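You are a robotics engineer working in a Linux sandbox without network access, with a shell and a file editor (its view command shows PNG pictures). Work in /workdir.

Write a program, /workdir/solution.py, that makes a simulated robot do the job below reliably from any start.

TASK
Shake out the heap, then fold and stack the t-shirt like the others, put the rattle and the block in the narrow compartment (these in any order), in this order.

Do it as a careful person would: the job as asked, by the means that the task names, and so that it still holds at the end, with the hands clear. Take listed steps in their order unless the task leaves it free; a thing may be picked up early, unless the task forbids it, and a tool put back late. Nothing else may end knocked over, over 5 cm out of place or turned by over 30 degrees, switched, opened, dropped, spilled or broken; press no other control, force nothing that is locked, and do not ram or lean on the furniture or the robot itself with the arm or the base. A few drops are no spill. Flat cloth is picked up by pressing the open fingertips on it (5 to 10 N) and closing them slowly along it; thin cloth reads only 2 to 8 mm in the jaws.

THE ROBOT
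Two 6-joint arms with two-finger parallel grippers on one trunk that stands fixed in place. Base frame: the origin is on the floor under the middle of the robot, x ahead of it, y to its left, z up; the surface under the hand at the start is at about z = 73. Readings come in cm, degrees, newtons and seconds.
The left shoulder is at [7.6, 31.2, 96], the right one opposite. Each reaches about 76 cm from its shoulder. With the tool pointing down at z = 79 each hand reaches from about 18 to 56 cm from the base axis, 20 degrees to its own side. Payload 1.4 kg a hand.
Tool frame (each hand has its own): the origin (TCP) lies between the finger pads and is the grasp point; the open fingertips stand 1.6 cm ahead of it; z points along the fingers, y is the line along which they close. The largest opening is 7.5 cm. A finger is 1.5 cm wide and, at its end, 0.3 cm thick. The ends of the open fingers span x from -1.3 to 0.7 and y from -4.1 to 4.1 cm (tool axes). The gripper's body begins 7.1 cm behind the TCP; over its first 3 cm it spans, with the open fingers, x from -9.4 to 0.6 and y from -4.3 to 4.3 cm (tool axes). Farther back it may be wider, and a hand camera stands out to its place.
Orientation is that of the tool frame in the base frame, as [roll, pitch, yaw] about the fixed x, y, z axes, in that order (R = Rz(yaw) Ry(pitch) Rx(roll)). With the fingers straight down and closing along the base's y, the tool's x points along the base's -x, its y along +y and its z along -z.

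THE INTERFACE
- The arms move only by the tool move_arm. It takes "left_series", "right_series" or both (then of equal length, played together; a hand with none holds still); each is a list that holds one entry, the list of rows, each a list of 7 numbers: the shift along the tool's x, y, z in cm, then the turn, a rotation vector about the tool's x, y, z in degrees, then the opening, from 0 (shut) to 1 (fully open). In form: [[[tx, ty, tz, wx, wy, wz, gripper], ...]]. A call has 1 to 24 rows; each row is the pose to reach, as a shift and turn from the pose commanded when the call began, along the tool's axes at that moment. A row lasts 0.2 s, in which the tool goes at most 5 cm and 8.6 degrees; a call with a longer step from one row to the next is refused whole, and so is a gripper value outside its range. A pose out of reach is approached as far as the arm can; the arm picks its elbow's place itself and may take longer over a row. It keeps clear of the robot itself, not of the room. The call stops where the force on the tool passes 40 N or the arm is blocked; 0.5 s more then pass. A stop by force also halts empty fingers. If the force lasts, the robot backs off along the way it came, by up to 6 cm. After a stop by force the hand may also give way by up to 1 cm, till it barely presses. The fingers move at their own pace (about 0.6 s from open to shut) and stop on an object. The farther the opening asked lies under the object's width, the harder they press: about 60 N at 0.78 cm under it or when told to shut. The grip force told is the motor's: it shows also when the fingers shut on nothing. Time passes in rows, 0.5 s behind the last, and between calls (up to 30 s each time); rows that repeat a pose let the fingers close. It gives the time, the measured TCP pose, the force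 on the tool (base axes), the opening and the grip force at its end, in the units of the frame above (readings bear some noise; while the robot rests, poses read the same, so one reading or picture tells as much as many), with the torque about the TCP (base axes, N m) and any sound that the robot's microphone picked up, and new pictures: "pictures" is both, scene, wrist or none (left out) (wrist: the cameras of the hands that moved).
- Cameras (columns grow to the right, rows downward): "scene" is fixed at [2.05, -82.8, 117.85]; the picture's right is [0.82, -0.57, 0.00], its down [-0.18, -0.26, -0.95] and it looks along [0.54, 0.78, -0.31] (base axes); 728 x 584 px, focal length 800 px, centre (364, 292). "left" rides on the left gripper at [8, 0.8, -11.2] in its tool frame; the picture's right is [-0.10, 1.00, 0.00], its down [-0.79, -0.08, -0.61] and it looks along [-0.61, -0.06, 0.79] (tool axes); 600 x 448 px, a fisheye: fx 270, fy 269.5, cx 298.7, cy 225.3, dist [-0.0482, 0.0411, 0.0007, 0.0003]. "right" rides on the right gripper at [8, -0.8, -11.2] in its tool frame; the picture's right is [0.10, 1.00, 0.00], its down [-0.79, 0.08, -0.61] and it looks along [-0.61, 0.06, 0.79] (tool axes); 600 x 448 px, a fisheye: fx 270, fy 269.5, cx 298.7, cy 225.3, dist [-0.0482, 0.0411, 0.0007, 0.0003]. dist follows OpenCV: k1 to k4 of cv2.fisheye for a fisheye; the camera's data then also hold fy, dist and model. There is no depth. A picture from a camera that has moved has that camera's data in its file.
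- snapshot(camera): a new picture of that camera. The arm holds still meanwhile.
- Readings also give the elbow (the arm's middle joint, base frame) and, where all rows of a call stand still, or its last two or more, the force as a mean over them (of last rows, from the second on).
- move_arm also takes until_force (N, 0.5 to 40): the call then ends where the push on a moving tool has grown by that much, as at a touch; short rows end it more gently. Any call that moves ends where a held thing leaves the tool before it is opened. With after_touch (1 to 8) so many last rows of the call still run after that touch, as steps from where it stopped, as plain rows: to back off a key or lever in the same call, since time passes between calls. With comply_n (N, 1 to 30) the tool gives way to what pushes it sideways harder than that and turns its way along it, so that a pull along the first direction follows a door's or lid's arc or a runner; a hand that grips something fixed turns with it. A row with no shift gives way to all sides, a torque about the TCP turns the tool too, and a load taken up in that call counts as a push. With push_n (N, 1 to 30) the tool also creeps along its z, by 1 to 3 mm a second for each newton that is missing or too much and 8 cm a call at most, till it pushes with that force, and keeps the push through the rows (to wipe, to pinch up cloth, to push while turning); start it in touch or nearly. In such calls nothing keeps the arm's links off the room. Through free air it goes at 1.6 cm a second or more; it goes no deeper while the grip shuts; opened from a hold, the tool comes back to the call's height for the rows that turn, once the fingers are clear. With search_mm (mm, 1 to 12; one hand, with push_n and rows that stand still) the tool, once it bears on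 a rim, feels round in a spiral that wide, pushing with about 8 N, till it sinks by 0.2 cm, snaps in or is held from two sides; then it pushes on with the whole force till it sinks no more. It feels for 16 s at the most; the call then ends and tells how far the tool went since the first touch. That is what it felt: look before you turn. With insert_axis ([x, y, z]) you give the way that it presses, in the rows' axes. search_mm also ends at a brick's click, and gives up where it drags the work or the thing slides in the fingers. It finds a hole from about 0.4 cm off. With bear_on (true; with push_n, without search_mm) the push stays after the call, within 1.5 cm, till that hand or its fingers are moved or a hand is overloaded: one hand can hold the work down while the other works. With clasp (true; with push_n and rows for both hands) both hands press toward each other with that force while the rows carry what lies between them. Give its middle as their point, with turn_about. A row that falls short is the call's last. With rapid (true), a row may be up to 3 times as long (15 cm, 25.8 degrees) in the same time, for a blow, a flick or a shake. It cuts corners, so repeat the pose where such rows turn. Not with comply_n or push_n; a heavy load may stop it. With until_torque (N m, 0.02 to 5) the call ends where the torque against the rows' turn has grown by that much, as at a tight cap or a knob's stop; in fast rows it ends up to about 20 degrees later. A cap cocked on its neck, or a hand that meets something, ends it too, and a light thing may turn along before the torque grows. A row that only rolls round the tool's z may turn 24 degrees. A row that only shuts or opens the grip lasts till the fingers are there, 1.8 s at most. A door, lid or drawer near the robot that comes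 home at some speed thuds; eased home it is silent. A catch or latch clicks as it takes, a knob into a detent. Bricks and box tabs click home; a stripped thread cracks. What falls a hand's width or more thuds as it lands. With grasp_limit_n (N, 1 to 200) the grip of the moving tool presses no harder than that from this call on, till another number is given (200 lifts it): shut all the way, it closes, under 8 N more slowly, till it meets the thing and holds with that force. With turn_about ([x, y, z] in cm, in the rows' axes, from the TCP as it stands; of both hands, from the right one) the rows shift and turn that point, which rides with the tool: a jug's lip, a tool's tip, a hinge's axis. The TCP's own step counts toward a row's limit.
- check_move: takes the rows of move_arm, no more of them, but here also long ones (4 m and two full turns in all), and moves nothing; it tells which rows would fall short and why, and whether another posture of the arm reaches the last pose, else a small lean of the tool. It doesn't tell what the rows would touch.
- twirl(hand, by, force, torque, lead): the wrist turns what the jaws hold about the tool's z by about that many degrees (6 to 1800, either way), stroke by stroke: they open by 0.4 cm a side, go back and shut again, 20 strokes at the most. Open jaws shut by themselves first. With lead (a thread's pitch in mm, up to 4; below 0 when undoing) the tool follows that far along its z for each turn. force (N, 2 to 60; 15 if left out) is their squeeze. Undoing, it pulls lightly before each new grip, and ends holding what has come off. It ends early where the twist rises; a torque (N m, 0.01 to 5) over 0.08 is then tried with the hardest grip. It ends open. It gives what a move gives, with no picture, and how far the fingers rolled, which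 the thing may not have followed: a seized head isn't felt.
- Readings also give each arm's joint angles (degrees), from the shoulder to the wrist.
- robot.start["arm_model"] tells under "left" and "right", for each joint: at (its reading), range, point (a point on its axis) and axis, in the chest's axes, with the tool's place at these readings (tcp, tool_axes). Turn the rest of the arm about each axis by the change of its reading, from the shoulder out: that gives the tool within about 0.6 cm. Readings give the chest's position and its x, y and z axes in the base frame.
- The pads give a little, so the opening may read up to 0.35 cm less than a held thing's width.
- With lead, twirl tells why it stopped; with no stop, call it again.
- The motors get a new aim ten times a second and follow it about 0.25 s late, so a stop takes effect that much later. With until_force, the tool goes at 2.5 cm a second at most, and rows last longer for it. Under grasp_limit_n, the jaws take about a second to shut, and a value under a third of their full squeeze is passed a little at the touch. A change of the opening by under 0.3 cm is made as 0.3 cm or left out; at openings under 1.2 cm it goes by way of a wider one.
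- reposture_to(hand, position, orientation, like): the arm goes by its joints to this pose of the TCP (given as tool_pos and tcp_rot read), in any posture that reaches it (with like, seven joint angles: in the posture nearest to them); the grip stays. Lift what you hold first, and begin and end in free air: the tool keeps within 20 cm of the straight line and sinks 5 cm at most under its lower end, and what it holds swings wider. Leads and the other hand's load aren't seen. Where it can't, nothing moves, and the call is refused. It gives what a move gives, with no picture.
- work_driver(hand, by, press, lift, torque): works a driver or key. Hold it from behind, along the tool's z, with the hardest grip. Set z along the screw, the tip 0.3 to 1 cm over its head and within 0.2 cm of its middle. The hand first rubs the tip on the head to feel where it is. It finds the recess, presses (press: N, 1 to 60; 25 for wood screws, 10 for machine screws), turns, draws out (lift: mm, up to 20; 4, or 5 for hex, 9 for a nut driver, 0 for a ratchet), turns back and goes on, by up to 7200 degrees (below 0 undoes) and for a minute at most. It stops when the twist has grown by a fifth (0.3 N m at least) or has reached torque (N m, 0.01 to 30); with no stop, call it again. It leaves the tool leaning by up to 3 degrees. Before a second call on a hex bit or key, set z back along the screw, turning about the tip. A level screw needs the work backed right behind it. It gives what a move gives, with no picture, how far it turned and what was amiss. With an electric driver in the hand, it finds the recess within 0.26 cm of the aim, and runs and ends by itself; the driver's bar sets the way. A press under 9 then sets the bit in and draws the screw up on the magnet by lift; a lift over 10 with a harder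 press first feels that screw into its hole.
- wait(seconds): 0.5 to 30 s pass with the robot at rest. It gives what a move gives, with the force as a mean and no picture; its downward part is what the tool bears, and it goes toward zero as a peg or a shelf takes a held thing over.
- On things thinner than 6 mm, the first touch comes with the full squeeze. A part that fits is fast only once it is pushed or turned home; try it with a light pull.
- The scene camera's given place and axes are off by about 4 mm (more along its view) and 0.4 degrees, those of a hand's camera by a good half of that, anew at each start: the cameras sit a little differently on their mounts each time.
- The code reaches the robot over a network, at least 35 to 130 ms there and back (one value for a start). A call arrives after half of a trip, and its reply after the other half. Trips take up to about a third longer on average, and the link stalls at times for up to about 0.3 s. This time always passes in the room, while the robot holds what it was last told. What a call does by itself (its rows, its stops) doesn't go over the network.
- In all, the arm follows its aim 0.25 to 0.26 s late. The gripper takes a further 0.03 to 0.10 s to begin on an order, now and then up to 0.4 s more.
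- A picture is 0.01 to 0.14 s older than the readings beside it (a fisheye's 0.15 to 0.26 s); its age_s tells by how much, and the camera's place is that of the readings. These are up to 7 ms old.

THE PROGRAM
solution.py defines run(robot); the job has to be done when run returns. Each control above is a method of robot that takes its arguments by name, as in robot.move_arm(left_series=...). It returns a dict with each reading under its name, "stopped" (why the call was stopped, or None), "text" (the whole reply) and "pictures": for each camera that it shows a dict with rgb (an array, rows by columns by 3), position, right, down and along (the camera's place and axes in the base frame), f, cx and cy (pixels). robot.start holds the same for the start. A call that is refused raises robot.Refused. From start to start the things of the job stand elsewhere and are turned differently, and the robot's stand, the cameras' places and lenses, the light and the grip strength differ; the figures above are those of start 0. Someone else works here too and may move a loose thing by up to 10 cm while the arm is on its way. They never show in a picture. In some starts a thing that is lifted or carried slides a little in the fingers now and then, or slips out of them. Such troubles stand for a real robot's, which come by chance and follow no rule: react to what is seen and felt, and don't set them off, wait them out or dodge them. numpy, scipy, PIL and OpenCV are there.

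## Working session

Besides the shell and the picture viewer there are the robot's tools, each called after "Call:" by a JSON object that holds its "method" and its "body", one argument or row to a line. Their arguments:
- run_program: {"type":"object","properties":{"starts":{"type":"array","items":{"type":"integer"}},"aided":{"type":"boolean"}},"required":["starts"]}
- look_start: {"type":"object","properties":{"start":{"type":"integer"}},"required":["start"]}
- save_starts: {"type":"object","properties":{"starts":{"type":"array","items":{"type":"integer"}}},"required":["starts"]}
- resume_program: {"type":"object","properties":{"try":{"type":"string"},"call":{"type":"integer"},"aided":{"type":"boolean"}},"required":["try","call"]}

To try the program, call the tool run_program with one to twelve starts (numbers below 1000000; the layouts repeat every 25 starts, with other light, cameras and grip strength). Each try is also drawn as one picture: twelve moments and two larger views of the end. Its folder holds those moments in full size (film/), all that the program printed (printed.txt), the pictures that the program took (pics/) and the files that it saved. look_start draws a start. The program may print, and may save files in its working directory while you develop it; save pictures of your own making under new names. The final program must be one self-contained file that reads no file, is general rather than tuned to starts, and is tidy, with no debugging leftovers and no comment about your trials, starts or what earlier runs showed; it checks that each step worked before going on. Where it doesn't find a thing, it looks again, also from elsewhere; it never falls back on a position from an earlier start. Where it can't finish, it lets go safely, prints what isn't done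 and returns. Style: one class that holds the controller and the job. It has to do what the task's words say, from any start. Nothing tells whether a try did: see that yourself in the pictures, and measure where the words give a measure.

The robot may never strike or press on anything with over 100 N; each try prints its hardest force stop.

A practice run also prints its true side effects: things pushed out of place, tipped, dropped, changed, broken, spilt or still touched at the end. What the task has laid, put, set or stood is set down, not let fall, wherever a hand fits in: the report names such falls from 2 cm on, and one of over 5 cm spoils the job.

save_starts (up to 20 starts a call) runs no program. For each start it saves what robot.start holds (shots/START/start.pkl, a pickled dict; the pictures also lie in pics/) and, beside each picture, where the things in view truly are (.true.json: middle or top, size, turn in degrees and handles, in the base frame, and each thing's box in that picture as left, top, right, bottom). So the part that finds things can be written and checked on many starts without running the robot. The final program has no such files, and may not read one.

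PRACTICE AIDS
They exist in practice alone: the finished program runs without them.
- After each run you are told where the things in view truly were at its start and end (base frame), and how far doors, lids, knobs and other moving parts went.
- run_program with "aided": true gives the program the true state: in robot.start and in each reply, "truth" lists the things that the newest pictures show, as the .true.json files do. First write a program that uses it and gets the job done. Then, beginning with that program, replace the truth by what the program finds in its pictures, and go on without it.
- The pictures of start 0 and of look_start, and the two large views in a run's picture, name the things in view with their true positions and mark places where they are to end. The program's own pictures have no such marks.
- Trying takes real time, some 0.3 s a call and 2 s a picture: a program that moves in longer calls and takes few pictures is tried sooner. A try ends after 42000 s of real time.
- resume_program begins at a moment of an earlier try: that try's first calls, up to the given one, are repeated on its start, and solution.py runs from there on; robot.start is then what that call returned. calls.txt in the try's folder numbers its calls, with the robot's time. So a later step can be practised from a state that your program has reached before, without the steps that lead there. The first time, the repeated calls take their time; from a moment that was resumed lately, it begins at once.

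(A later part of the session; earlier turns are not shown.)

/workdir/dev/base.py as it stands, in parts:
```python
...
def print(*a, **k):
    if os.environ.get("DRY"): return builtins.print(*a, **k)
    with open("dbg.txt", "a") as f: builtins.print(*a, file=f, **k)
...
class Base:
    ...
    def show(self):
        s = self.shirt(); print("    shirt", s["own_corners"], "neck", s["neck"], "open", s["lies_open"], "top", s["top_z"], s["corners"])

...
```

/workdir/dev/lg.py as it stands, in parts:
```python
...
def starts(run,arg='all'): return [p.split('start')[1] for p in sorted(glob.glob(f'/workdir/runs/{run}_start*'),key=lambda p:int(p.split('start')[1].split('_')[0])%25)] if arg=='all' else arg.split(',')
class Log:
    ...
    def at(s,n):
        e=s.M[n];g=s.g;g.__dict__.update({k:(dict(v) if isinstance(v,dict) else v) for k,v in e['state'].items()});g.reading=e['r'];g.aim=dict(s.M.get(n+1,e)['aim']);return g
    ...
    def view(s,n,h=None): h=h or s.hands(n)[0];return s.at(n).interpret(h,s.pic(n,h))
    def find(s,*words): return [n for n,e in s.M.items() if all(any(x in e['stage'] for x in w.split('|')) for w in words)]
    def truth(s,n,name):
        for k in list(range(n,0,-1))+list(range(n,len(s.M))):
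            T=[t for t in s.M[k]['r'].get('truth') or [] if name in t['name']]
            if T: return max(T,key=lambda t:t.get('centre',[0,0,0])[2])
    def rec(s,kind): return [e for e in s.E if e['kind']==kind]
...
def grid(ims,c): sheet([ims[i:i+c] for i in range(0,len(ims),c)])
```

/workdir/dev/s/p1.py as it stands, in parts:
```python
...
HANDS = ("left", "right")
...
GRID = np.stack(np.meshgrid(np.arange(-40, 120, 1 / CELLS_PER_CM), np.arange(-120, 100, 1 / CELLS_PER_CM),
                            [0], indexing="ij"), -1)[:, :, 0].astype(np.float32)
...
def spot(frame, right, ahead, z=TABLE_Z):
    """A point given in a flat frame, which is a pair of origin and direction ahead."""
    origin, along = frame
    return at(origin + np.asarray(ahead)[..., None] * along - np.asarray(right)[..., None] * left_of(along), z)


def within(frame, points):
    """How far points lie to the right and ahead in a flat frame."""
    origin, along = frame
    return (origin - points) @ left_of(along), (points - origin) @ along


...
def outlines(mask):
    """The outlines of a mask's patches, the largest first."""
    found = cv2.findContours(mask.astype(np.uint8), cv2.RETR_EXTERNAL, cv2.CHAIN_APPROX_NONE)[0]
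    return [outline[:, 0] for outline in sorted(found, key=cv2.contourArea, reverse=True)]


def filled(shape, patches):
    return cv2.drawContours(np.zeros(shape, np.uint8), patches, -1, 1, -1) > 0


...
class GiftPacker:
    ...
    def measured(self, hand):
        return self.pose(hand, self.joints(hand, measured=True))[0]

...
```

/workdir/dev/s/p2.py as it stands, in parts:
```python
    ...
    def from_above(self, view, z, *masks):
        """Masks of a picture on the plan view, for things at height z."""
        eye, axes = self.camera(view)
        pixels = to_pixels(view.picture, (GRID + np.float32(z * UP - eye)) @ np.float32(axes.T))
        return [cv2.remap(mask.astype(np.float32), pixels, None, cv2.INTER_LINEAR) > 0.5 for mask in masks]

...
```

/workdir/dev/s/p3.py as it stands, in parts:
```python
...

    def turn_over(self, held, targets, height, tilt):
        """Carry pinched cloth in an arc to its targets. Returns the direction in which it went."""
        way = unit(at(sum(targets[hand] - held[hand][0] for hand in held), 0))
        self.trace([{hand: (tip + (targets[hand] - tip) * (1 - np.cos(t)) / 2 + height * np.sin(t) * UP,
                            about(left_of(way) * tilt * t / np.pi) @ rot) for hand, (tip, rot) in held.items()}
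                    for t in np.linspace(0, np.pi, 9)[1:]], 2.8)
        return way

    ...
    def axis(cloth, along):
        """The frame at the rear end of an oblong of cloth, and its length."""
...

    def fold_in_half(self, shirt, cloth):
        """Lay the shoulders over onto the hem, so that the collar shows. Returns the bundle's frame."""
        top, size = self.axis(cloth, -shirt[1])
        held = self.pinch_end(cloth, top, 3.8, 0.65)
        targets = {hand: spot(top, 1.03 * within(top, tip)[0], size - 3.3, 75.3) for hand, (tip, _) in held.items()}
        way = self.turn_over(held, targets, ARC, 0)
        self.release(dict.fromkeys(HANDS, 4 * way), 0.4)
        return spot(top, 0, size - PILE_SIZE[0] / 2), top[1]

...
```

```bash
cd /workdir/dev; cat lg.py bv.py sv.py tl.py pk.py ed.py; ls ../runs | tail -14
```

```text
import sys,pickle,glob,os
exec(compile(''.join(open(f'/workdir/dev/s/p{i}.py').read() for i in (1,2,3)),'sol','exec'))
np.set_printoptions(precision=1,suppress=True,linewidth=220,legacy='1.25')
def starts(run,arg='all'): return [p.split('start')[1] for p in sorted(glob.glob(f'/workdir/runs/{run}_start*'),key=lambda p:int(p.split('start')[1].split('_')[0])%25)] if arg=='all' else arg.split(',')
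class Log:
    def __init__(s,run,start):
        s.E=[];f=open(f'/workdir/runs/{run}_start{start}/log2.pkl','rb');s.name=start
        try:
            while 1: s.E.append(pickle.load(f))
        except Exception: pass
        s.M={e['n']:e for e in s.E if e['kind']=='move'};s.g=GiftPacker(SimpleNamespace(start=s.E[0]['r'],Refused=KeyError))
    def at(s,n):
        e=s.M[n];g=s.g;g.__dict__.update({k:(dict(v) if isinstance(v,dict) else v) for k,v in e['state'].items()});g.reading=e['r'];g.aim=dict(s.M.get(n+1,e)['aim']);return g
    def pic(s,n,c): p=s.M[n]['r']['pictures'][c];return dict(p,rgb=cv2.imdecode(p['rgb'],1))
    def hands(s,n): return [h for h in HANDS if h+'_series' in s.M[n]['kw']]
    def view(s,n,h=None): h=h or s.hands(n)[0];return s.at(n).interpret(h,s.pic(n,h))
    def find(s,*words): return [n for n,e in s.M.items() if all(any(x in e['stage'] for x in w.split('|')) for w in words)]
    def truth(s,n,name):
        for k in list(range(n,0,-1))+list(range(n,len(s.M))):
            T=[t for t in s.M[k]['r'].get('truth') or [] if name in t['name']]
            if T: return max(T,key=lambda t:t.get('centre',[0,0,0])[2])
    def rec(s,kind): return [e for e in s.E if e['kind']==kind]
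    def top(s,n,frame,z,half,W,h=None):
        h=h or s.hands(n)[0];g=s.at(n);p=s.pic(n,h);eye,ax=g.camera(SimpleNamespace(hand=h,joints=g.joints(h,True)));u=(np.arange(W)-W/2)*2*half/W
        im=cv2.remap(p['rgb'],to_pixels(p,(spot(frame,u[None],-u[:,None],z)-eye)@ax.T),None,cv2.INTER_CUBIC).astype(float)
        im=np.clip(im*150/max(30,np.median(im)),0,255).astype(np.uint8);cv2.putText(im,f'{s.name}:{n}{h[0]}',(2,14),0,.5,(255,0,0),1)
        return im,lambda X:tuple(int(W/2+k*v*W/2/half) for k,v in zip((1,-1),within(frame,X)))
def sheet(rows):
    n=max(map(len,rows));z=0*next(r[0] for r in rows if r);cv2.imwrite('/tmp/v.png',np.vstack([np.hstack(r+[z]*(n-len(r))) for r in rows])[...,::-1])
def grid(ims,c): sheet([ims[i:i+c] for i in range(0,len(ims),c)])
"""bv.py RUN starts: strip, bundle, and stack views"""
from lg import *
ims=[]
for s in starts(*sys.argv[1:3]):
    L=Log(sys.argv[1],s);sh=L.rec('plan_shirt')[0]['out'];W=320;z=np.zeros((W,W,3),np.uint8);st=L.find('stack')
    a=L.find('look','see_shirt')[-1:];b=L.find('look','see_bundle')[-1:];c=[n for n in L.find('look','find_tray') if st and n>st[-1]][:1]
    for ns,kind in ((a,0),(b,1),(c,2)):
        if not ns: ims.append(z);continue
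        n=ns[0];fr,zz,half=[((spot(sh,0,20),sh[1]),74,22),((spot(sh,0,11),-sh[1]),74.5,17),(None,78.3,17)][kind]
        if kind==2: t=L.M[n+1]['state']['tray'];fr=spot(t,0,PILE_IN_TRAY),t[1]
        im,px=L.top(n,fr,zz,half,W)
        for k in [k for k in L.find('lower') if k>n][:1]:
            g=L.at(k)
            for h in L.hands(k): p,R=g.pose(h,g.joints(h,True));y=R[:,1]*g.width(h)/2;cv2.line(im,px(p-y),px(p+y),(255,0,0) if h=='right' else (0,0,255),2)
        if kind==2:
            cv2.polylines(im,[np.array([px(p) for p in corners(*fr,PILE_SIZE)])],True,(255,255,0),1)
            print(s,[(t['name'],t.get('centre'),t.get('size'),t.get('turn')) for t in L.M[n]['r'].get('truth') or [] if 'shirt' in t['name']])
        ims.append(im)
grid(ims,6)
"""sv.py RUN starts [first count]: rectified shirt views with the next pinches"""
from lg import *
rows=[];first=int(sys.argv[3]) if len(sys.argv)>3 else 0;N=int(sys.argv[4]) if len(sys.argv)>4 else 9;per=max(1,6//N);W=1920//(N*per)
for s in starts(*sys.argv[1:3]):
    L=Log(sys.argv[1],s);sh=L.rec('plan_shirt')[0]['out'];row=[];ns=L.find('look','see_shirt|see_bundle|heap_grips|see_heap');st=L.find('stack')
    ns=[n for n in ns if n+1 not in ns];hp=[n for n in ns if 'pick_heap' in L.M[n]['stage']];ns=[n for n in ns if n not in hp[:-1]]
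    ns+=[n for n in L.find('look','find_tray') if st and n>st[-1]][:1]
    for n,m in list(zip(ns,ns[1:]+[9999]))[first:][:N]:
        S=L.M[n]['stage'];fr,z,half=(spot(sh,0,19),sh[1]),73.7,26
        if 'pick_heap' in S: fr,half=(np.array(L.truth(n,'green')['centre']),L.M[n]['state']['table'][1]),20
        if 'see_bundle' in S: fr,z,half=(spot(sh,0,10),-sh[1]),74.5,18
        if 'find_tray' in S: fr,z,half=L.M[n]['state']['tray'],78.3,21
        im,px=L.top(n,fr,z,half,W)
        for k in L.find('lower'):
            if n<k<m:
                g=L.at(k)
                for h in L.hands(k): p,R=g.pose(h,g.joints(h,True));y=R[:,1]*g.width(h)/2;cv2.line(im,px(p-y),px(p+y),(255,0,0) if h=='right' else (0,0,255),2)
        row.append(im)
    rows.append(row+[np.zeros((W,W,3),np.uint8)]*(N-len(row)))
grid(sum(rows,[]),N*per)
"""tl.py RUN start first last | word"""
from lg import *
for s in starts(*sys.argv[1:3]):
  L=Log(sys.argv[1],s)
  for n in (range(int(sys.argv[3]),int(sys.argv[4])+1) if sys.argv[3].isdigit() else L.find(*sys.argv[3:])):
    if n not in L.M: break
    e=L.M[n];g=L.at(n);r=e['r'];o=f"{s}:{n} {r['clock']:.0f} {'.'.join(e['stage'][:1]+e['stage'][1:][-2:])}"
    for h in L.hands(n): o+=f" |{h[0]} {g.measured(h)} d{g.measured(h)-g.pose(h)[0]} F{np.int32(r[h+'_force'])} w{r[h+'_grip_width']} q{np.int32(g.joints(h,True))}"
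    o+=''.join(f' !{k}:{v}' for k,v in r.items() if 'out of reach' in k or 'sound' in k or k=='stopped' and v)[:230]
    print(' '.join(o.replace('[ ','[').split()))
"""pk.py RUN cols start:n:cam[:f] ..."""
from lg import *
cols=int(sys.argv[2]);W=min(728,1920//cols);H=int(W*.77);ims=[];C={}
for a in sys.argv[3:]:
    s,i,c=a.split(':')[:3]
    if s not in C: C={s:Log(sys.argv[1],s)}
    try: im=C[s].pic(int(i),dict(l='left',r='right',s='scene')[c])['rgb']
    except Exception: im=np.zeros((400,600,3),np.uint8)
    if c!='s' and a.count(':')==2: im=im[:310,100:500]
    im=cv2.resize(im,(W,H),interpolation=cv2.INTER_AREA if im.shape[1]>W else cv2.INTER_CUBIC);cv2.putText(im,a,(4,16),0,.55,(255,0,0),2);ims.append(im)
grid(ims,cols)
import glob
def rep(a,b,n=1):
    hits=[f for f in sorted(glob.glob('/workdir/dev/s/p?.py')) if a in open(f).read()]
    assert hits and (n==0 or sum(open(f).read().count(a) for f in hits)==n),('no unique match',a[:70],hits)
    for f in hits: t=open(f).read().replace(a,b);open(f,'w').write(t)
def fn(name,new):
    import re
    for f in sorted(glob.glob('/workdir/dev/s/p?.py')):
        L=open(f).read().split('\n')
        for i,l in enumerate(L):
            m=re.match(r'( *)def %s\('%name,l)
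            if m:
                j=i+1
                while j<len(L) and (not L[j].strip() or L[j].startswith(m[1]+' ')): j+=1
                while not L[j-1].strip(): j-=1
                if '@staticmethod' in L[i-1]: i-=1
                open(f,'w').write('\n'.join(L[:i]+(new.strip('\n').split('\n') if new else [])+L[j+(not new):]));return
    raise Exception('no fn '+name)
020_start8
020_start9
021_start13
021_start2
021_start21
021_start23
021_start26
021_start30
021_start31
021_start34
021_start39
021_start40
021_start45
021_start49
```

```bash
cd /workdir/dev; cat dry2.py dall.sh
```

```text
"""dry2.py layouts [v]: the job on a kinematic stand-in with perfect sight"""
import sys,pickle,time,inspect,traceback
exec(compile(''.join(open(f'/workdir/dev/s/p{i}.py').read() for i in (1,2,3)),'sol','exec'))
np.set_printoptions(precision=1,suppress=True,linewidth=200,legacy='1.25')
LAY=pickle.load(open('/workdir/dev/layouts.pkl','rb'));V=len(sys.argv)>2
def stage():
    f=sys._getframe();n=[]
    while f: 
        if f.f_code.co_filename=='sol': n.append(f.f_code.co_name)
        f=f.f_back
    return [x for x in n[::-1] if x not in ('run','send','drive','trace','<lambda>','<genexpr>','attempt','work','fold_shirt','finish')]
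class Fake:
    class Refused(Exception): pass
    def __init__(s,st):
        s.start=st;s.cur=dict(st);s.t=0;s.notes={};s.times={};s.rows=[]
        s.p={h:(np.array(st[h+'_tool_pos']),turn('xyz',*st[h+'_tcp_rot'])) for h in HANDS}
    def note(s,k,v): k='.'.join(stage()[:1]+stage()[1:][-1:])+':'+k;s.notes[k]=min(s.notes.get(k,1e9),round(float(v),1))
    def move_arm(s,**kw):
        k=3 if kw.get('rapid') else 1;P0=dict(s.p);H=[h for h in HANDS if h+'_series' in kw];n=len(kw[H[0]+'_series'][0]);assert 0<n<=24
        for i in range(n):
            for h in H:
                r=np.array(kw[h+'_series'][0][i]);p0,R0=P0[h];p,R=p0+R0@r[:3],R0@about(r[3:6]);assert 0<=r[6]<=1
                assert np.linalg.norm(p-s.p[h][0])<=5*k and np.linalg.norm(rotation_vector(R@s.p[h][1].T))<=8.6*k,('step',np.linalg.norm(p-s.p[h][0]),np.linalg.norm(rotation_vector(R@s.p[h][1].T)))
                s.p[h]=(p,R);s.cur[h+'_tool_pos']=list(p);s.cur[h+'_tcp_rot']=list(Rotation.from_matrix(R).as_euler('xyz',degrees=True));s.cur[h+'_grip_width']=max(.8,7.5*r[6])
            B={h:s.g.room(h,s.p[h][0]-s.p[h][1]@TCP,s.p[h][1][None]) for h in HANDS}
            s.rows.append((stage(),dict(s.p),{h:B[h][0][0] for h in HANDS}))
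            for h in H:
                q=B[h][0][0];over=np.maximum(q-JOINT_HIGH,JOINT_LOW-q).max()
                if -50<B[h][2][0]<-.8 and 'lower' not in stage() and 'jaws' not in stage(): s.note(h[0]+'gap',B[h][2][0])
                if over>3: s.note(h[0]+'lim',-over)
                if s.g.table is not None and s.g.from_wall(s.p[h][0])<1.5: s.note('wall',s.g.from_wall(s.p[h][0]))
            a=arms_gap(B['left'][1][0],B['right'][1][0])
            if a<2: s.note('arms',a)
        s.t+=.2*n+.6;s.times[stage()[0]]=s.times.get(stage()[0],0)+.2*n+.6;s.cur['stopped']=None;return dict(s.cur)
def poly(frame,P):
    X=spot(frame,*np.array(P,float).T);m=np.zeros(GRID.shape[:2],np.uint8);cv2.fillPoly(m,[((X-GRID[0,0])[:,1::-1]*CELLS_PER_CM).astype(np.int32)],1);return GRID[m>0].astype(float)
def sym(h): h=np.array(h,float);return np.r_[h,h[::-1]*[-1,1]]
HEAP=(np.array([(80,762),(100,742),(92,700),(100,655),(185,650),(235,610),(295,568),(308,598),(350,612),(388,648),(383,678),(342,688),(340,862),(290,865),(260,838),(195,822),(162,843)])-[240,720])/14*[1,-1]
class Dry(GiftPacker):
    def look(s,hands): s.send({h:[s.aim[h]] for h in hands});return [None]*len(hands)
    def calibrate(s,v): return dict(heap=s.heap0[0])
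    def see_table(s,*a): f=toward(s.L['yaw']);return f*(s.L['off']+26)+left_of(f)*(s.heap0[0]@left_of(f)-4),f
    def see_tray(s,v): return s.tray or (at(np.array(s.L['tray']['centre']),0),toward(s.L['tray']['yaw']+90))
    def see_pile(s,v): return spot(s.tray,0,PILE_IN_TRAY),s.tray[1]
    def note_toys(s,v): s.toys={**{n:(np.array(s.L[n]['centre']),toward(s.L[n]['yaw'])) for n in TOYS},**s.toys}
    def see_toys(s,*a): return dict(s.toys)
    def plan_shirt(s): s.plan=super().plan_shirt();return s.plan
    def choose(s,o):
        r,c=super().choose(o)
        if c>200 and stage()[-1] not in('effort','slide_tray'): s.robot.note('cost',-c)
        return r,c
    def carry_toy(s,n,*a,**k): p=s.toys[n];super().carry_toy(n,*a,**k);s.moves.append((n,p,s.toys[n]))
    def slide_tray(s,g): s.trays.append(s.tray);super().slide_tray(g)
    def see_cloth(s,v,z):
        s.view_of(v)
        st=stage();s.n[st[0]]=n=s.n.get(st[0],0)+1
        if 'pick_heap' in st: return poly((s.heap0[0]+(n-1)*9*unit(ROOT['left']-s.heap0[0]),s.heap0[1]),HEAP)
        if 'fold_sides' in st: return poly(s.plan,np.clip(sym([(10.5,0),(8.7,20),(8.7,36.5),(4.8,38.5)]),[-8.5 if n>2 else -20,-9],[8.5 if n>1 else 20,50]))
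        if 'see_bundle' in st: return poly(s.plan,sym([(8.7,-.5),(8.7,18.7)]))
        return poly(s.plan,SHIRT)
if __name__=='__main__':
  ims=[]
  for k in eval(sys.argv[1]):
    L=LAY[k];r=Fake(L['start']);g=r.g=Dry(r);g.L=L;g.n={};g.moves=[];g.trays=[];c=np.array(L['green']['centre']);g.heap0=c,toward(azimuth(np.array(L['green']['neck'])-c)+23);t=time.time();err=''
    try: g.work()
    except Exception as e: err='EXC '+repr(e)+' '+str([f'{f.name}:{f.lineno}' for f in traceback.extract_tb(e.__traceback__)][2:])
    print(k,'a %.0f'%(azimuth(g.plan[1])%360) if hasattr(g,'plan') else '','T %.0f+%.0f'%(r.t,time.time()-t),'toys',len(g.moves),' '.join(f'{a}={b}' for a,b in r.notes.items()),err,flush=True)
    if V: print({a:round(b) for a,b in r.times.items()})
    im=np.full((360,380,3),255,np.uint8);px=lambda X:np.int32(np.c_[(70-X[:,1])*2.3,(115-X[:,0])*2.3])
    def draw(X,c,w=1): cv2.polylines(im,[px(np.array(X))],True,c,w)
    draw(corners(*g.table,TABLE_SIZE),(0,0,0));draw(corners(*BEAM_OUTLINE),(90,90,90));draw(spot(g.heap0,*HEAP.T),(0,200,0))
    for h in HANDS: draw(ROOT[h]+67.5*toward(np.arange(0,360,5)),(200,200,200))
    if hasattr(g,'plan'): draw(spot(g.plan,*SHIRT.T),(0,120,0),2)
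    for i,T in enumerate(g.trays+[g.tray]*(g.tray is not None)): draw(corners(*T,TRAY_SIZE),(0,120,220),1+(i==0))
    for n,a,b in g.moves:
        col=(255,0,0) if n=='rattle' else (0,0,255);draw(corners(*a,TOY_SIZE[n]),col);draw(corners(*b,TOY_SIZE[n]),col);draw([a[0],b[0]],col)
    cv2.putText(im,str(k),(5,55),0,.8,(0,0,0),2);ims.append(im[30:330])
  ims+=[ims[0]*0]*(-len(ims)%5);cv2.imwrite('/tmp/v.png',np.vstack([np.hstack(ims[i:i+5]) for i in range(0,len(ims),5)]))
  if len(sys.argv)>3:
    for st,P,Q in r.rows:
        if sys.argv[3] in '.'.join(st): print('.'.join(st[1:]),*[f"{(P[h][0]-P[h][1]@TCP).round()} {Q[h].round()}" for h in HANDS],round(float(arms_gap(*[g.room(h,P[h][0]-P[h][1]@TCP,P[h][1][None])[1][0] for h in HANDS])),1))
export OMP_NUM_THREADS=1 OPENBLAS_NUM_THREADS=1; cd /workdir/dev
sed "s#/tmp/v.png#/tmp/v1.png#" dry2.py > /tmp/dry2a.py
python /tmp/dry2a.py "[4,6,8,9,10,13,15,19,20,16]" > /tmp/a.txt & python dry2.py "[0,1,2,3,5,7,11,12,14,17,18,21,22,23,24]" > /tmp/b.txt; wait; cat /tmp/a.txt /tmp/b.txt
python -c "
import cv2,numpy as np;cv2.imwrite('/tmp/v.png',np.vstack([cv2.imread('/tmp/v1.png'),cv2.imread('/tmp/v.png')]))"
```

```bash
cd /workdir/dev; python bv.py 021 2,34,39,45,21,40,31,30; cat ../runs/021_start21/printed.txt | head; ls ../runs/021_start21; sed -n 1,12p ../runs/021_start21/calls.txt
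```

```text
2 [('green baby t-shirt', [35.8, -32.3, 78.9], None, None), ('folded baby t-shirt', [37.3, -31.7, 76.6], [18.0, 19.9, 2.0], None)]
34 [('green baby t-shirt', [32.7, -20.8, 78.9], None, None), ('folded baby t-shirt', [34.0, -22.3, 76.6], [18.0, 19.9, 2.0], None), ('folded baby t-shirt', [34.7, -22.4, 74.6], [18.0, 19.9, 2.0], None)]
39 [('green baby t-shirt', [37.2, -22.8, 78.8], None, None), ('folded baby t-shirt', [37.5, -23.2, 76.6], [18.0, 19.9, 2.0], None), ('folded baby t-shirt', [37.8, -22.9, 74.6], [18.0, 19.9, 2.0], None)]
45 [('green baby t-shirt', [30.3, -22.0, 79.3], None, None), ('folded baby t-shirt', [31.6, -24.5, 76.6], [18.0, 19.9, 2.0], None), ('folded baby t-shirt', [31.9, -24.6, 74.6], [18.0, 19.9, 2.0], None)]
21 [('green baby t-shirt', [36.6, -26.7, 78.9], None, None), ('folded baby t-shirt', [37.3, -27.4, 76.6], [18.0, 19.9, 2.0], None)]
40 [('green baby t-shirt', [54.2, -7.0, 74.4], None, None), ('folded baby t-shirt', [33.5, -33.2, 76.6], [18.0, 19.9, 2.0], None)]
variant 21 1.0 14
calls.txt
film
film.png
log2.pkl
pics
printed.txt
solution.py
1 2.0 s move_arm
2 2.8 s move_arm
3 5.2 s move_arm
4 6.1 s move_arm
5 8.0 s move_arm
6 8.8 s move_arm
7 14.6 s move_arm
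8 15.4 s move_arm
9 18.9 s move_arm
10 19.7 s move_arm
11 24.1 s move_arm
12 24.9 s move_arm
```

View /tmp/v.png

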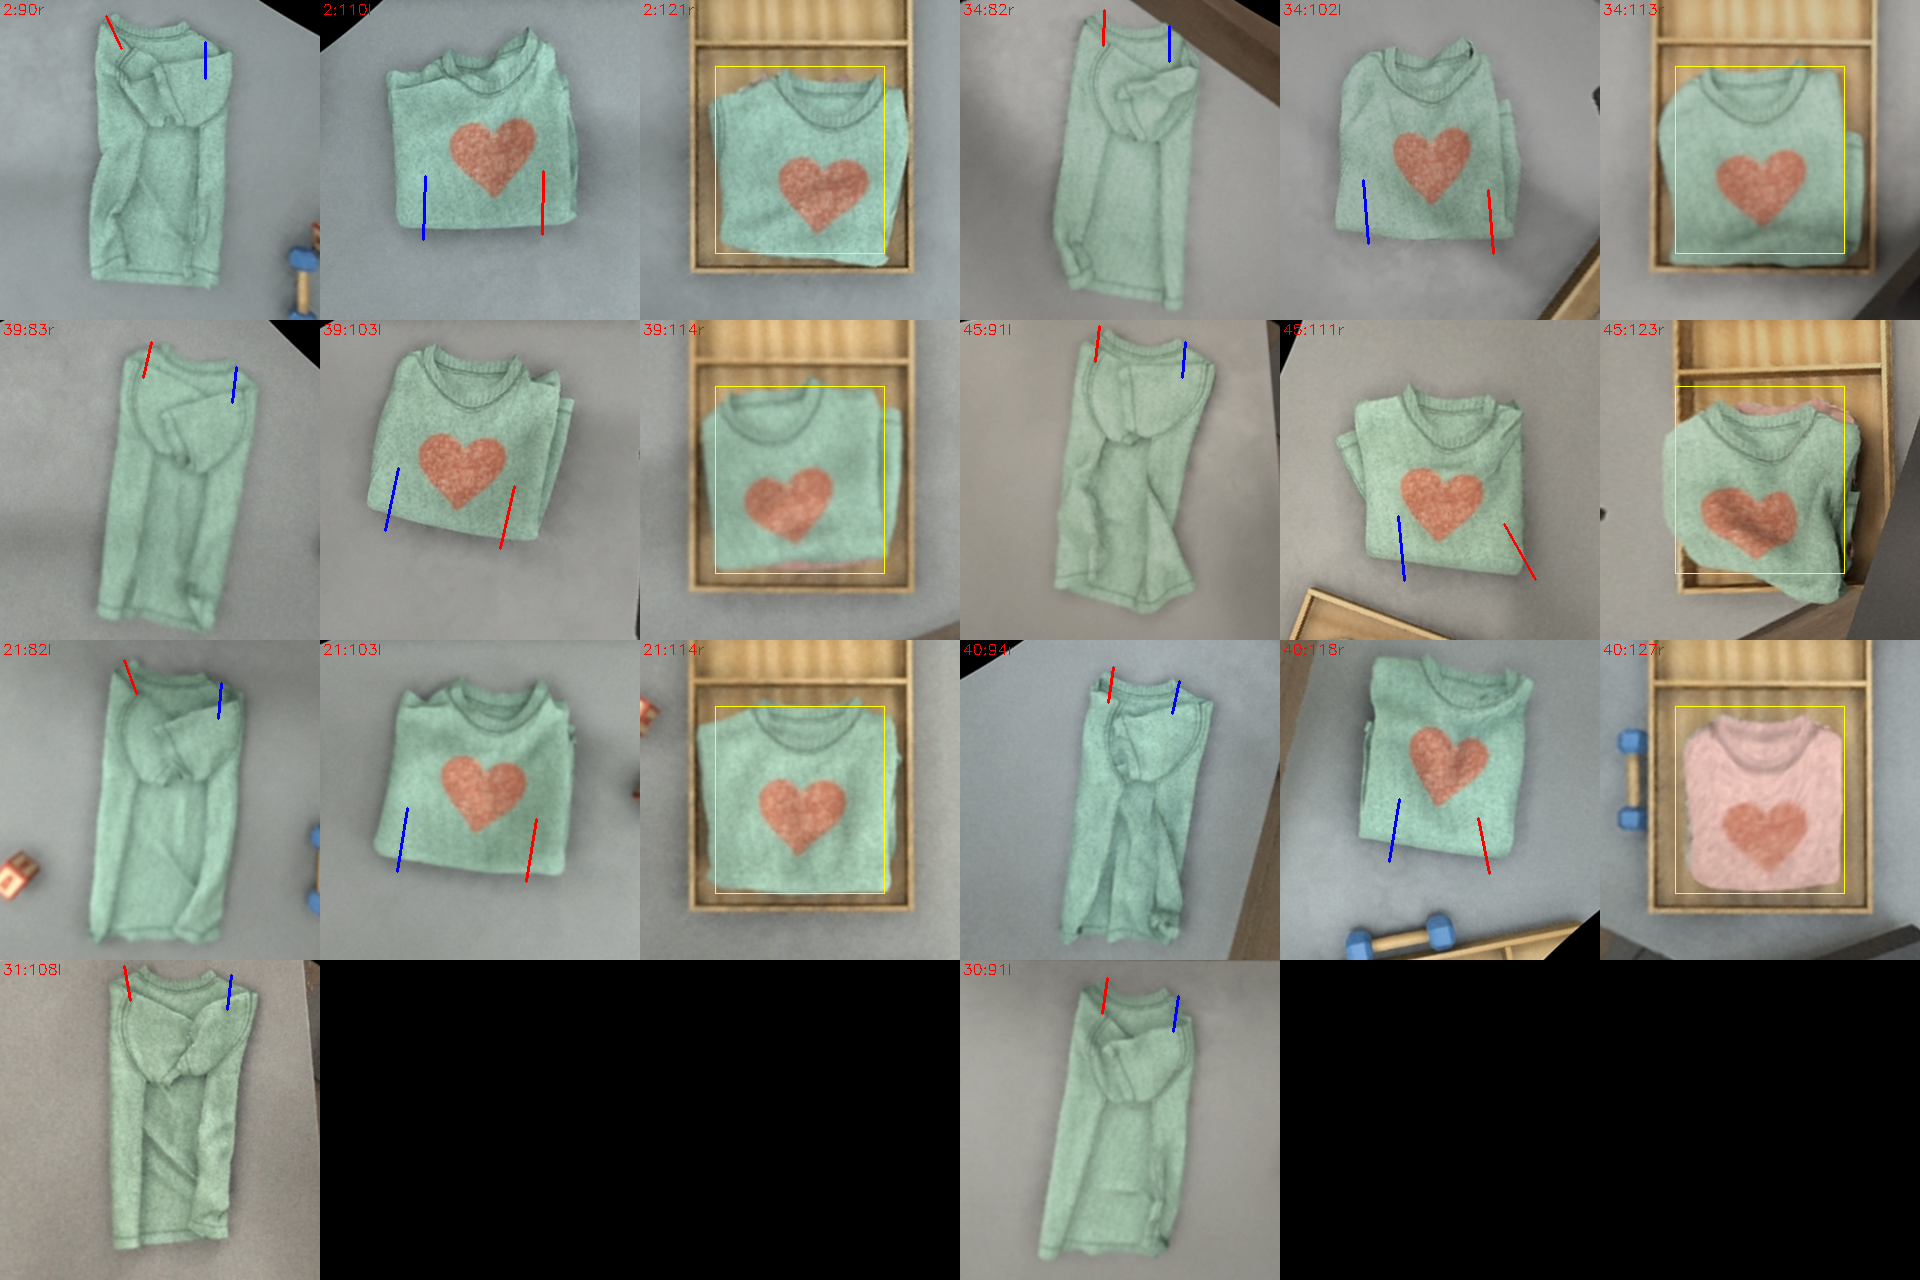

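```bash
cd /workdir/dev; cat > fh.py <<'E'
"""fh.py RUN starts: bundle view with the strip's outline, mirrored top half, and release points"""
from lg import *
ims=[]
for a in sys.argv[1:]:
  run,ss=a.split(':')
  for s in starts(run,ss):
    L=Log(run,s);b=L.find('look','see_bundle')[:1]
    if not b: continue
    n=[k for k in L.find('look','see_shirt') if k<b[0]][-1];v=L.view(n);g=L.g
    m,=g.from_above(v,74,v.cloth);o=outlines(m)[0];P=GRID[o[:,1],o[:,0]].astype(float)
    top,size=g.axis(GRID[filled(m.shape,[o])].astype(float),-L.rec('plan_shirt')[0]['out'][1]);x,y=within(top,P)
    im,px=L.top(b[0],(spot(top,0,size-10),top[1]),74.5,16,384)
    for X,Y in zip(x,y): cv2.circle(im,px(spot(top,X,Y if Y>size/2 else size-Y)),0,(255,0,0) if Y>size/2 else (0,0,255),1)
    k=L.find('fold_in_half','turn_over')[-1];g=L.at(k);k0=L.find('fold_in_half','pinch','jaws')[-1]
    for h in HANDS: cv2.circle(im,px(g.measured(h)),4,(255,255,0),2)
    rel=[np.round(within(top,g.measured(h)),1) for h in HANDS];g=L.at(k0);pin=[np.round(within(top,g.measured(h)),1) for h in HANDS]
    t0,t1=L.truth(n,'green'),L.truth(b[0],'green')
    f=lambda t:np.round(np.array(within(top,np.array([t['neck']]+t['own_corners'][:2]))).T,1).tolist()
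    print(s,'size %.1f'%size,'pin',*pin,'rel',*rel,'\n   neck,hem',f(t0),'->',f(t1));ims.append(im)
grid(ims,5)
E
python fh.py 021:all 020:all
```

```text
2 size 37.2 pin [-6.3  7.8] [5.2 3. ] rel [-7.9 34. ] [ 6.8 33.8] 
   neck,hem [[1.3, 2.4], [-5.1, 36.7], [3.9, 35.4]] -> [[1.0, 39.7], [-4.8, 36.6], [3.9, 35.8]]
34 size 40.5 pin [-4.9  5. ] [3.3 2.4] rel [-5.4 37. ] [ 5.2 36.9] 
   neck,hem [[-0.3, 2.1], [-5.5, 40.2], [3.9, 36.3]] -> [[0.5, 40.9], [-5.0, 38.3], [4.3, 34.8]]
39 size 38.9 pin [-6.6  6.3] [5.1 3.3] rel [-7.2 35.6] [ 6.5 35.2] 
   neck,hem [[-1.6, 2.3], [-7.4, 34.0], [5.8, 37.9]] -> [[-1.7, 40.7], [-6.9, 34.9], [6.9, 37.0]]
40 size 37.9 pin [-4.4  4.1] [4.9 2.1] rel [-5.1 35.1] [ 6.  34.9] 
   neck,hem [[1.7, 1.3], [-4.3, 32.0], [5.3, 36.6]] -> [[2.2, 40.9], [-3.0, 32.3], [5.0, 35.0]]
45 size 38.2 pin [-5.3  3.8] [6.2 2.7] rel [-6.9 34.9] [ 7.  34.7] 
   neck,hem [[0.6, 1.7], [-9.7, 34.7], [3.8, 34.5]] -> [[0.9, 39.2], [-11.1, 33.7], [3.4, 34.2]]
21 size 39.3 pin [-6.2  6.1] [5.2 2.9] rel [-7. 36.] [ 7.2 36.2] 
   neck,hem [[1.0, 1.9], [-2.7, 36.1], [7.5, 38.3]] -> [[1.1, 39.5], [-3.2, 33.9], [8.5, 35.7]]
3 size 38.1 pin [-5.1  5.4] [4.2 2.5] rel [-6.  34.7] [ 5.6 34.5] 
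   neck,hem [[0.7, 1.6], [-3.7, 35.1], [4.0, 34.2]] -> [[-0.1, 41.4], [-2.9, 34.0], [11.6, 32.6]]
10 size 40.7 pin [-5.6  3.8] [4.2 1.7] rel [-6.4 37. ] [ 5.4 37.8] 
   neck,hem [[0.1, 2.1], [-6.5, 40.7], [1.7, 37.8]] -> [[-0.8, 43.1], [-7.7, 39.1], [0.8, 35.8]]
15 size 37.5 pin [-7.   4.6] [5.5 5.2] rel [-6.2 35.1] [ 7.8 33.6] 
   neck,hem [[1.7, 1.5], [-4.9, 32.1], [4.2, 35.1]] -> [[4.7, 36.1], [-7.9, 31.8], [12.9, 36.2]]
16 size 38.5 pin [-4.9  4.9] [3.9 3.1] rel [-5.6 35.1] [ 5.7 35.2] 
   neck,hem [[1.2, 2.1], [-3.0, 37.2], [3.7, 37.7]] -> [[1.5, 39.2], [-2.8, 34.9], [4.2, 35.3]]
20 size 39.4 pin [-1.7  2.3] [2.5 5.4] rel [-2.5 35.9] [ 3.  35.7] 
   neck,hem [[0.1, 2.5], [-2.8, 37.1], [8.2, 39.2]] -> [[2.0, 40.1], [-3.1, 35.9], [10.7, 37.6]]
22 size 38.8 pin [-5.4  5.9] [4.9 2.7] rel [-6.9 35.1] [ 6.2 35.2] 
   neck,hem [[1.9, 1.1], [-2.9, 36.8], [2.9, 36.5]] -> [[1.6, 39.9], [-2.6, 35.0], [4.1, 34.7]]
```

View /tmp/v.png

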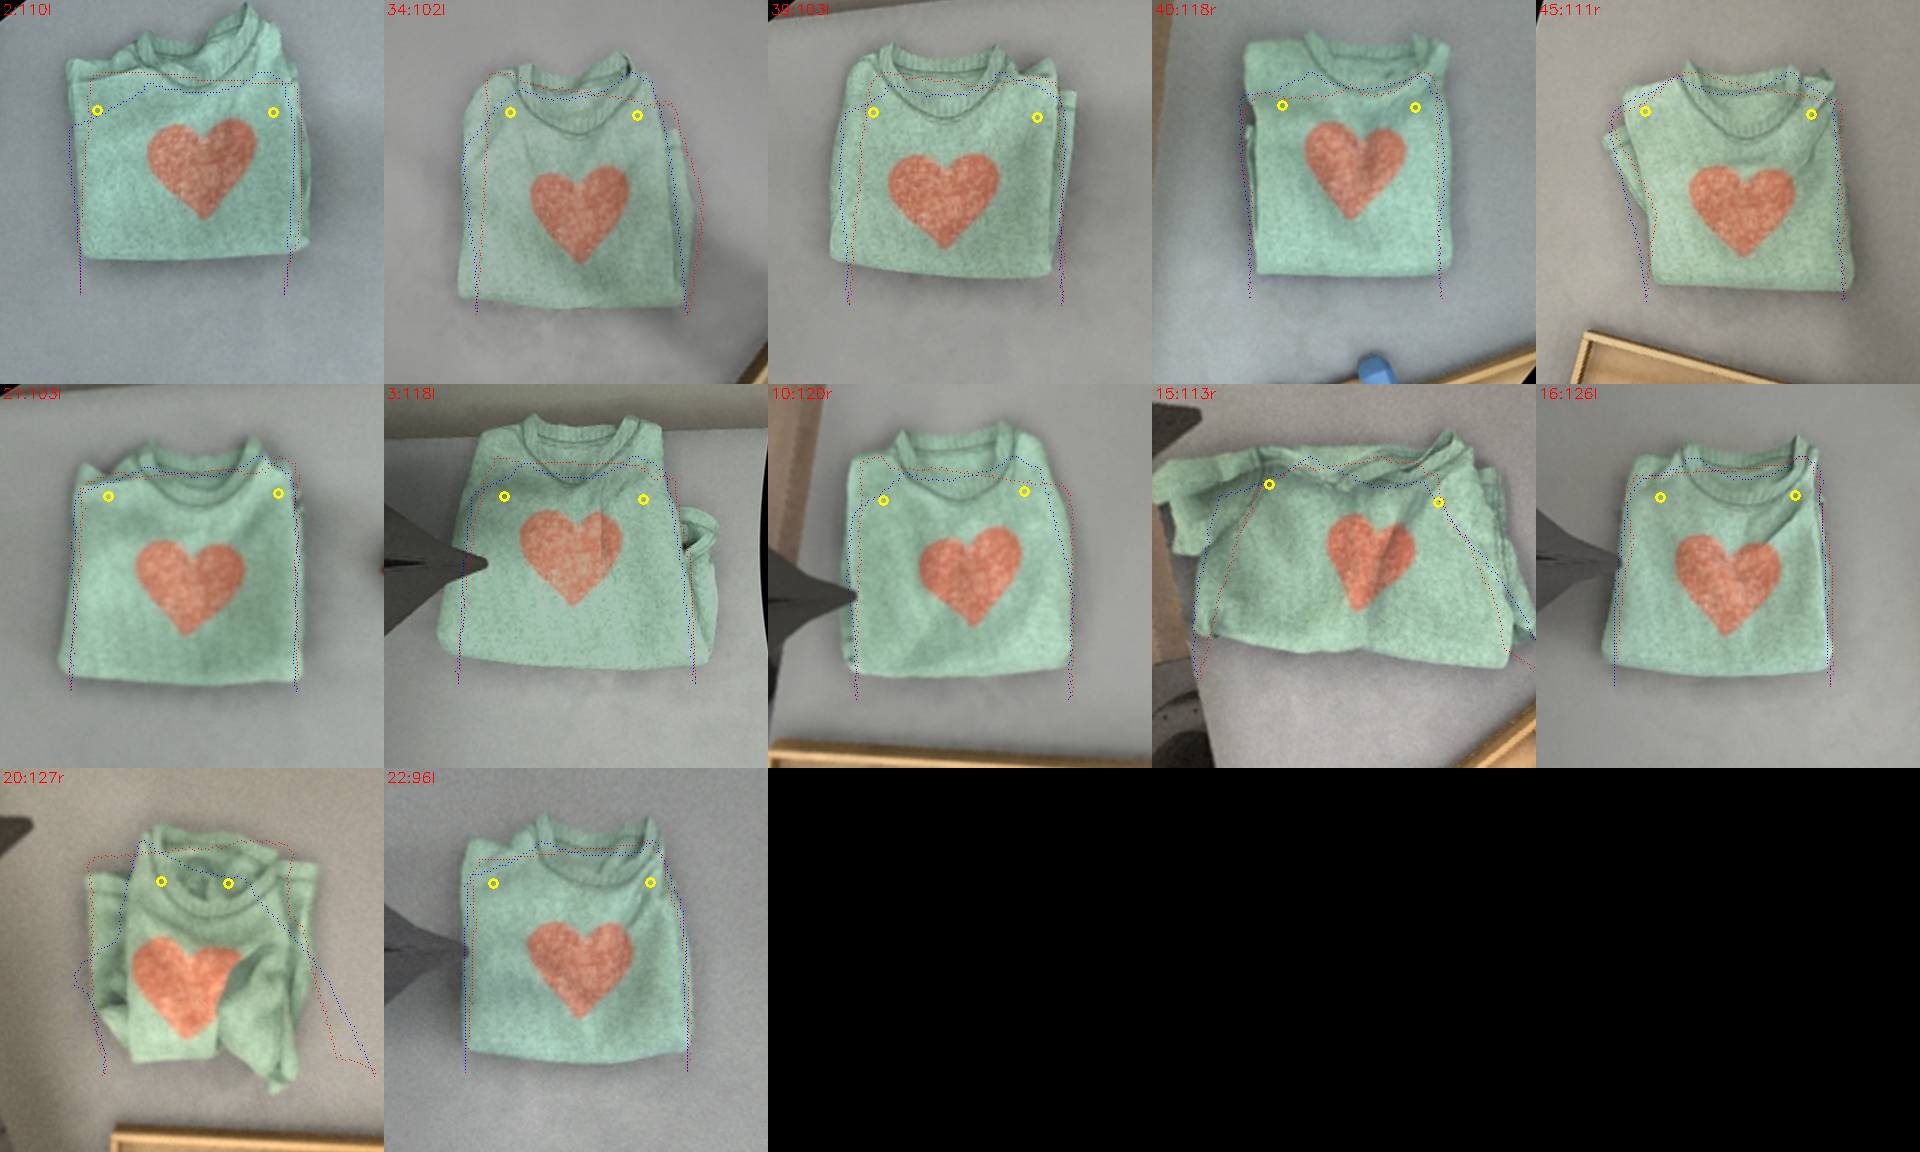

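```bash
cd /workdir/dev; python sv.py 021 all 0 3
```

```text
(no output)
```

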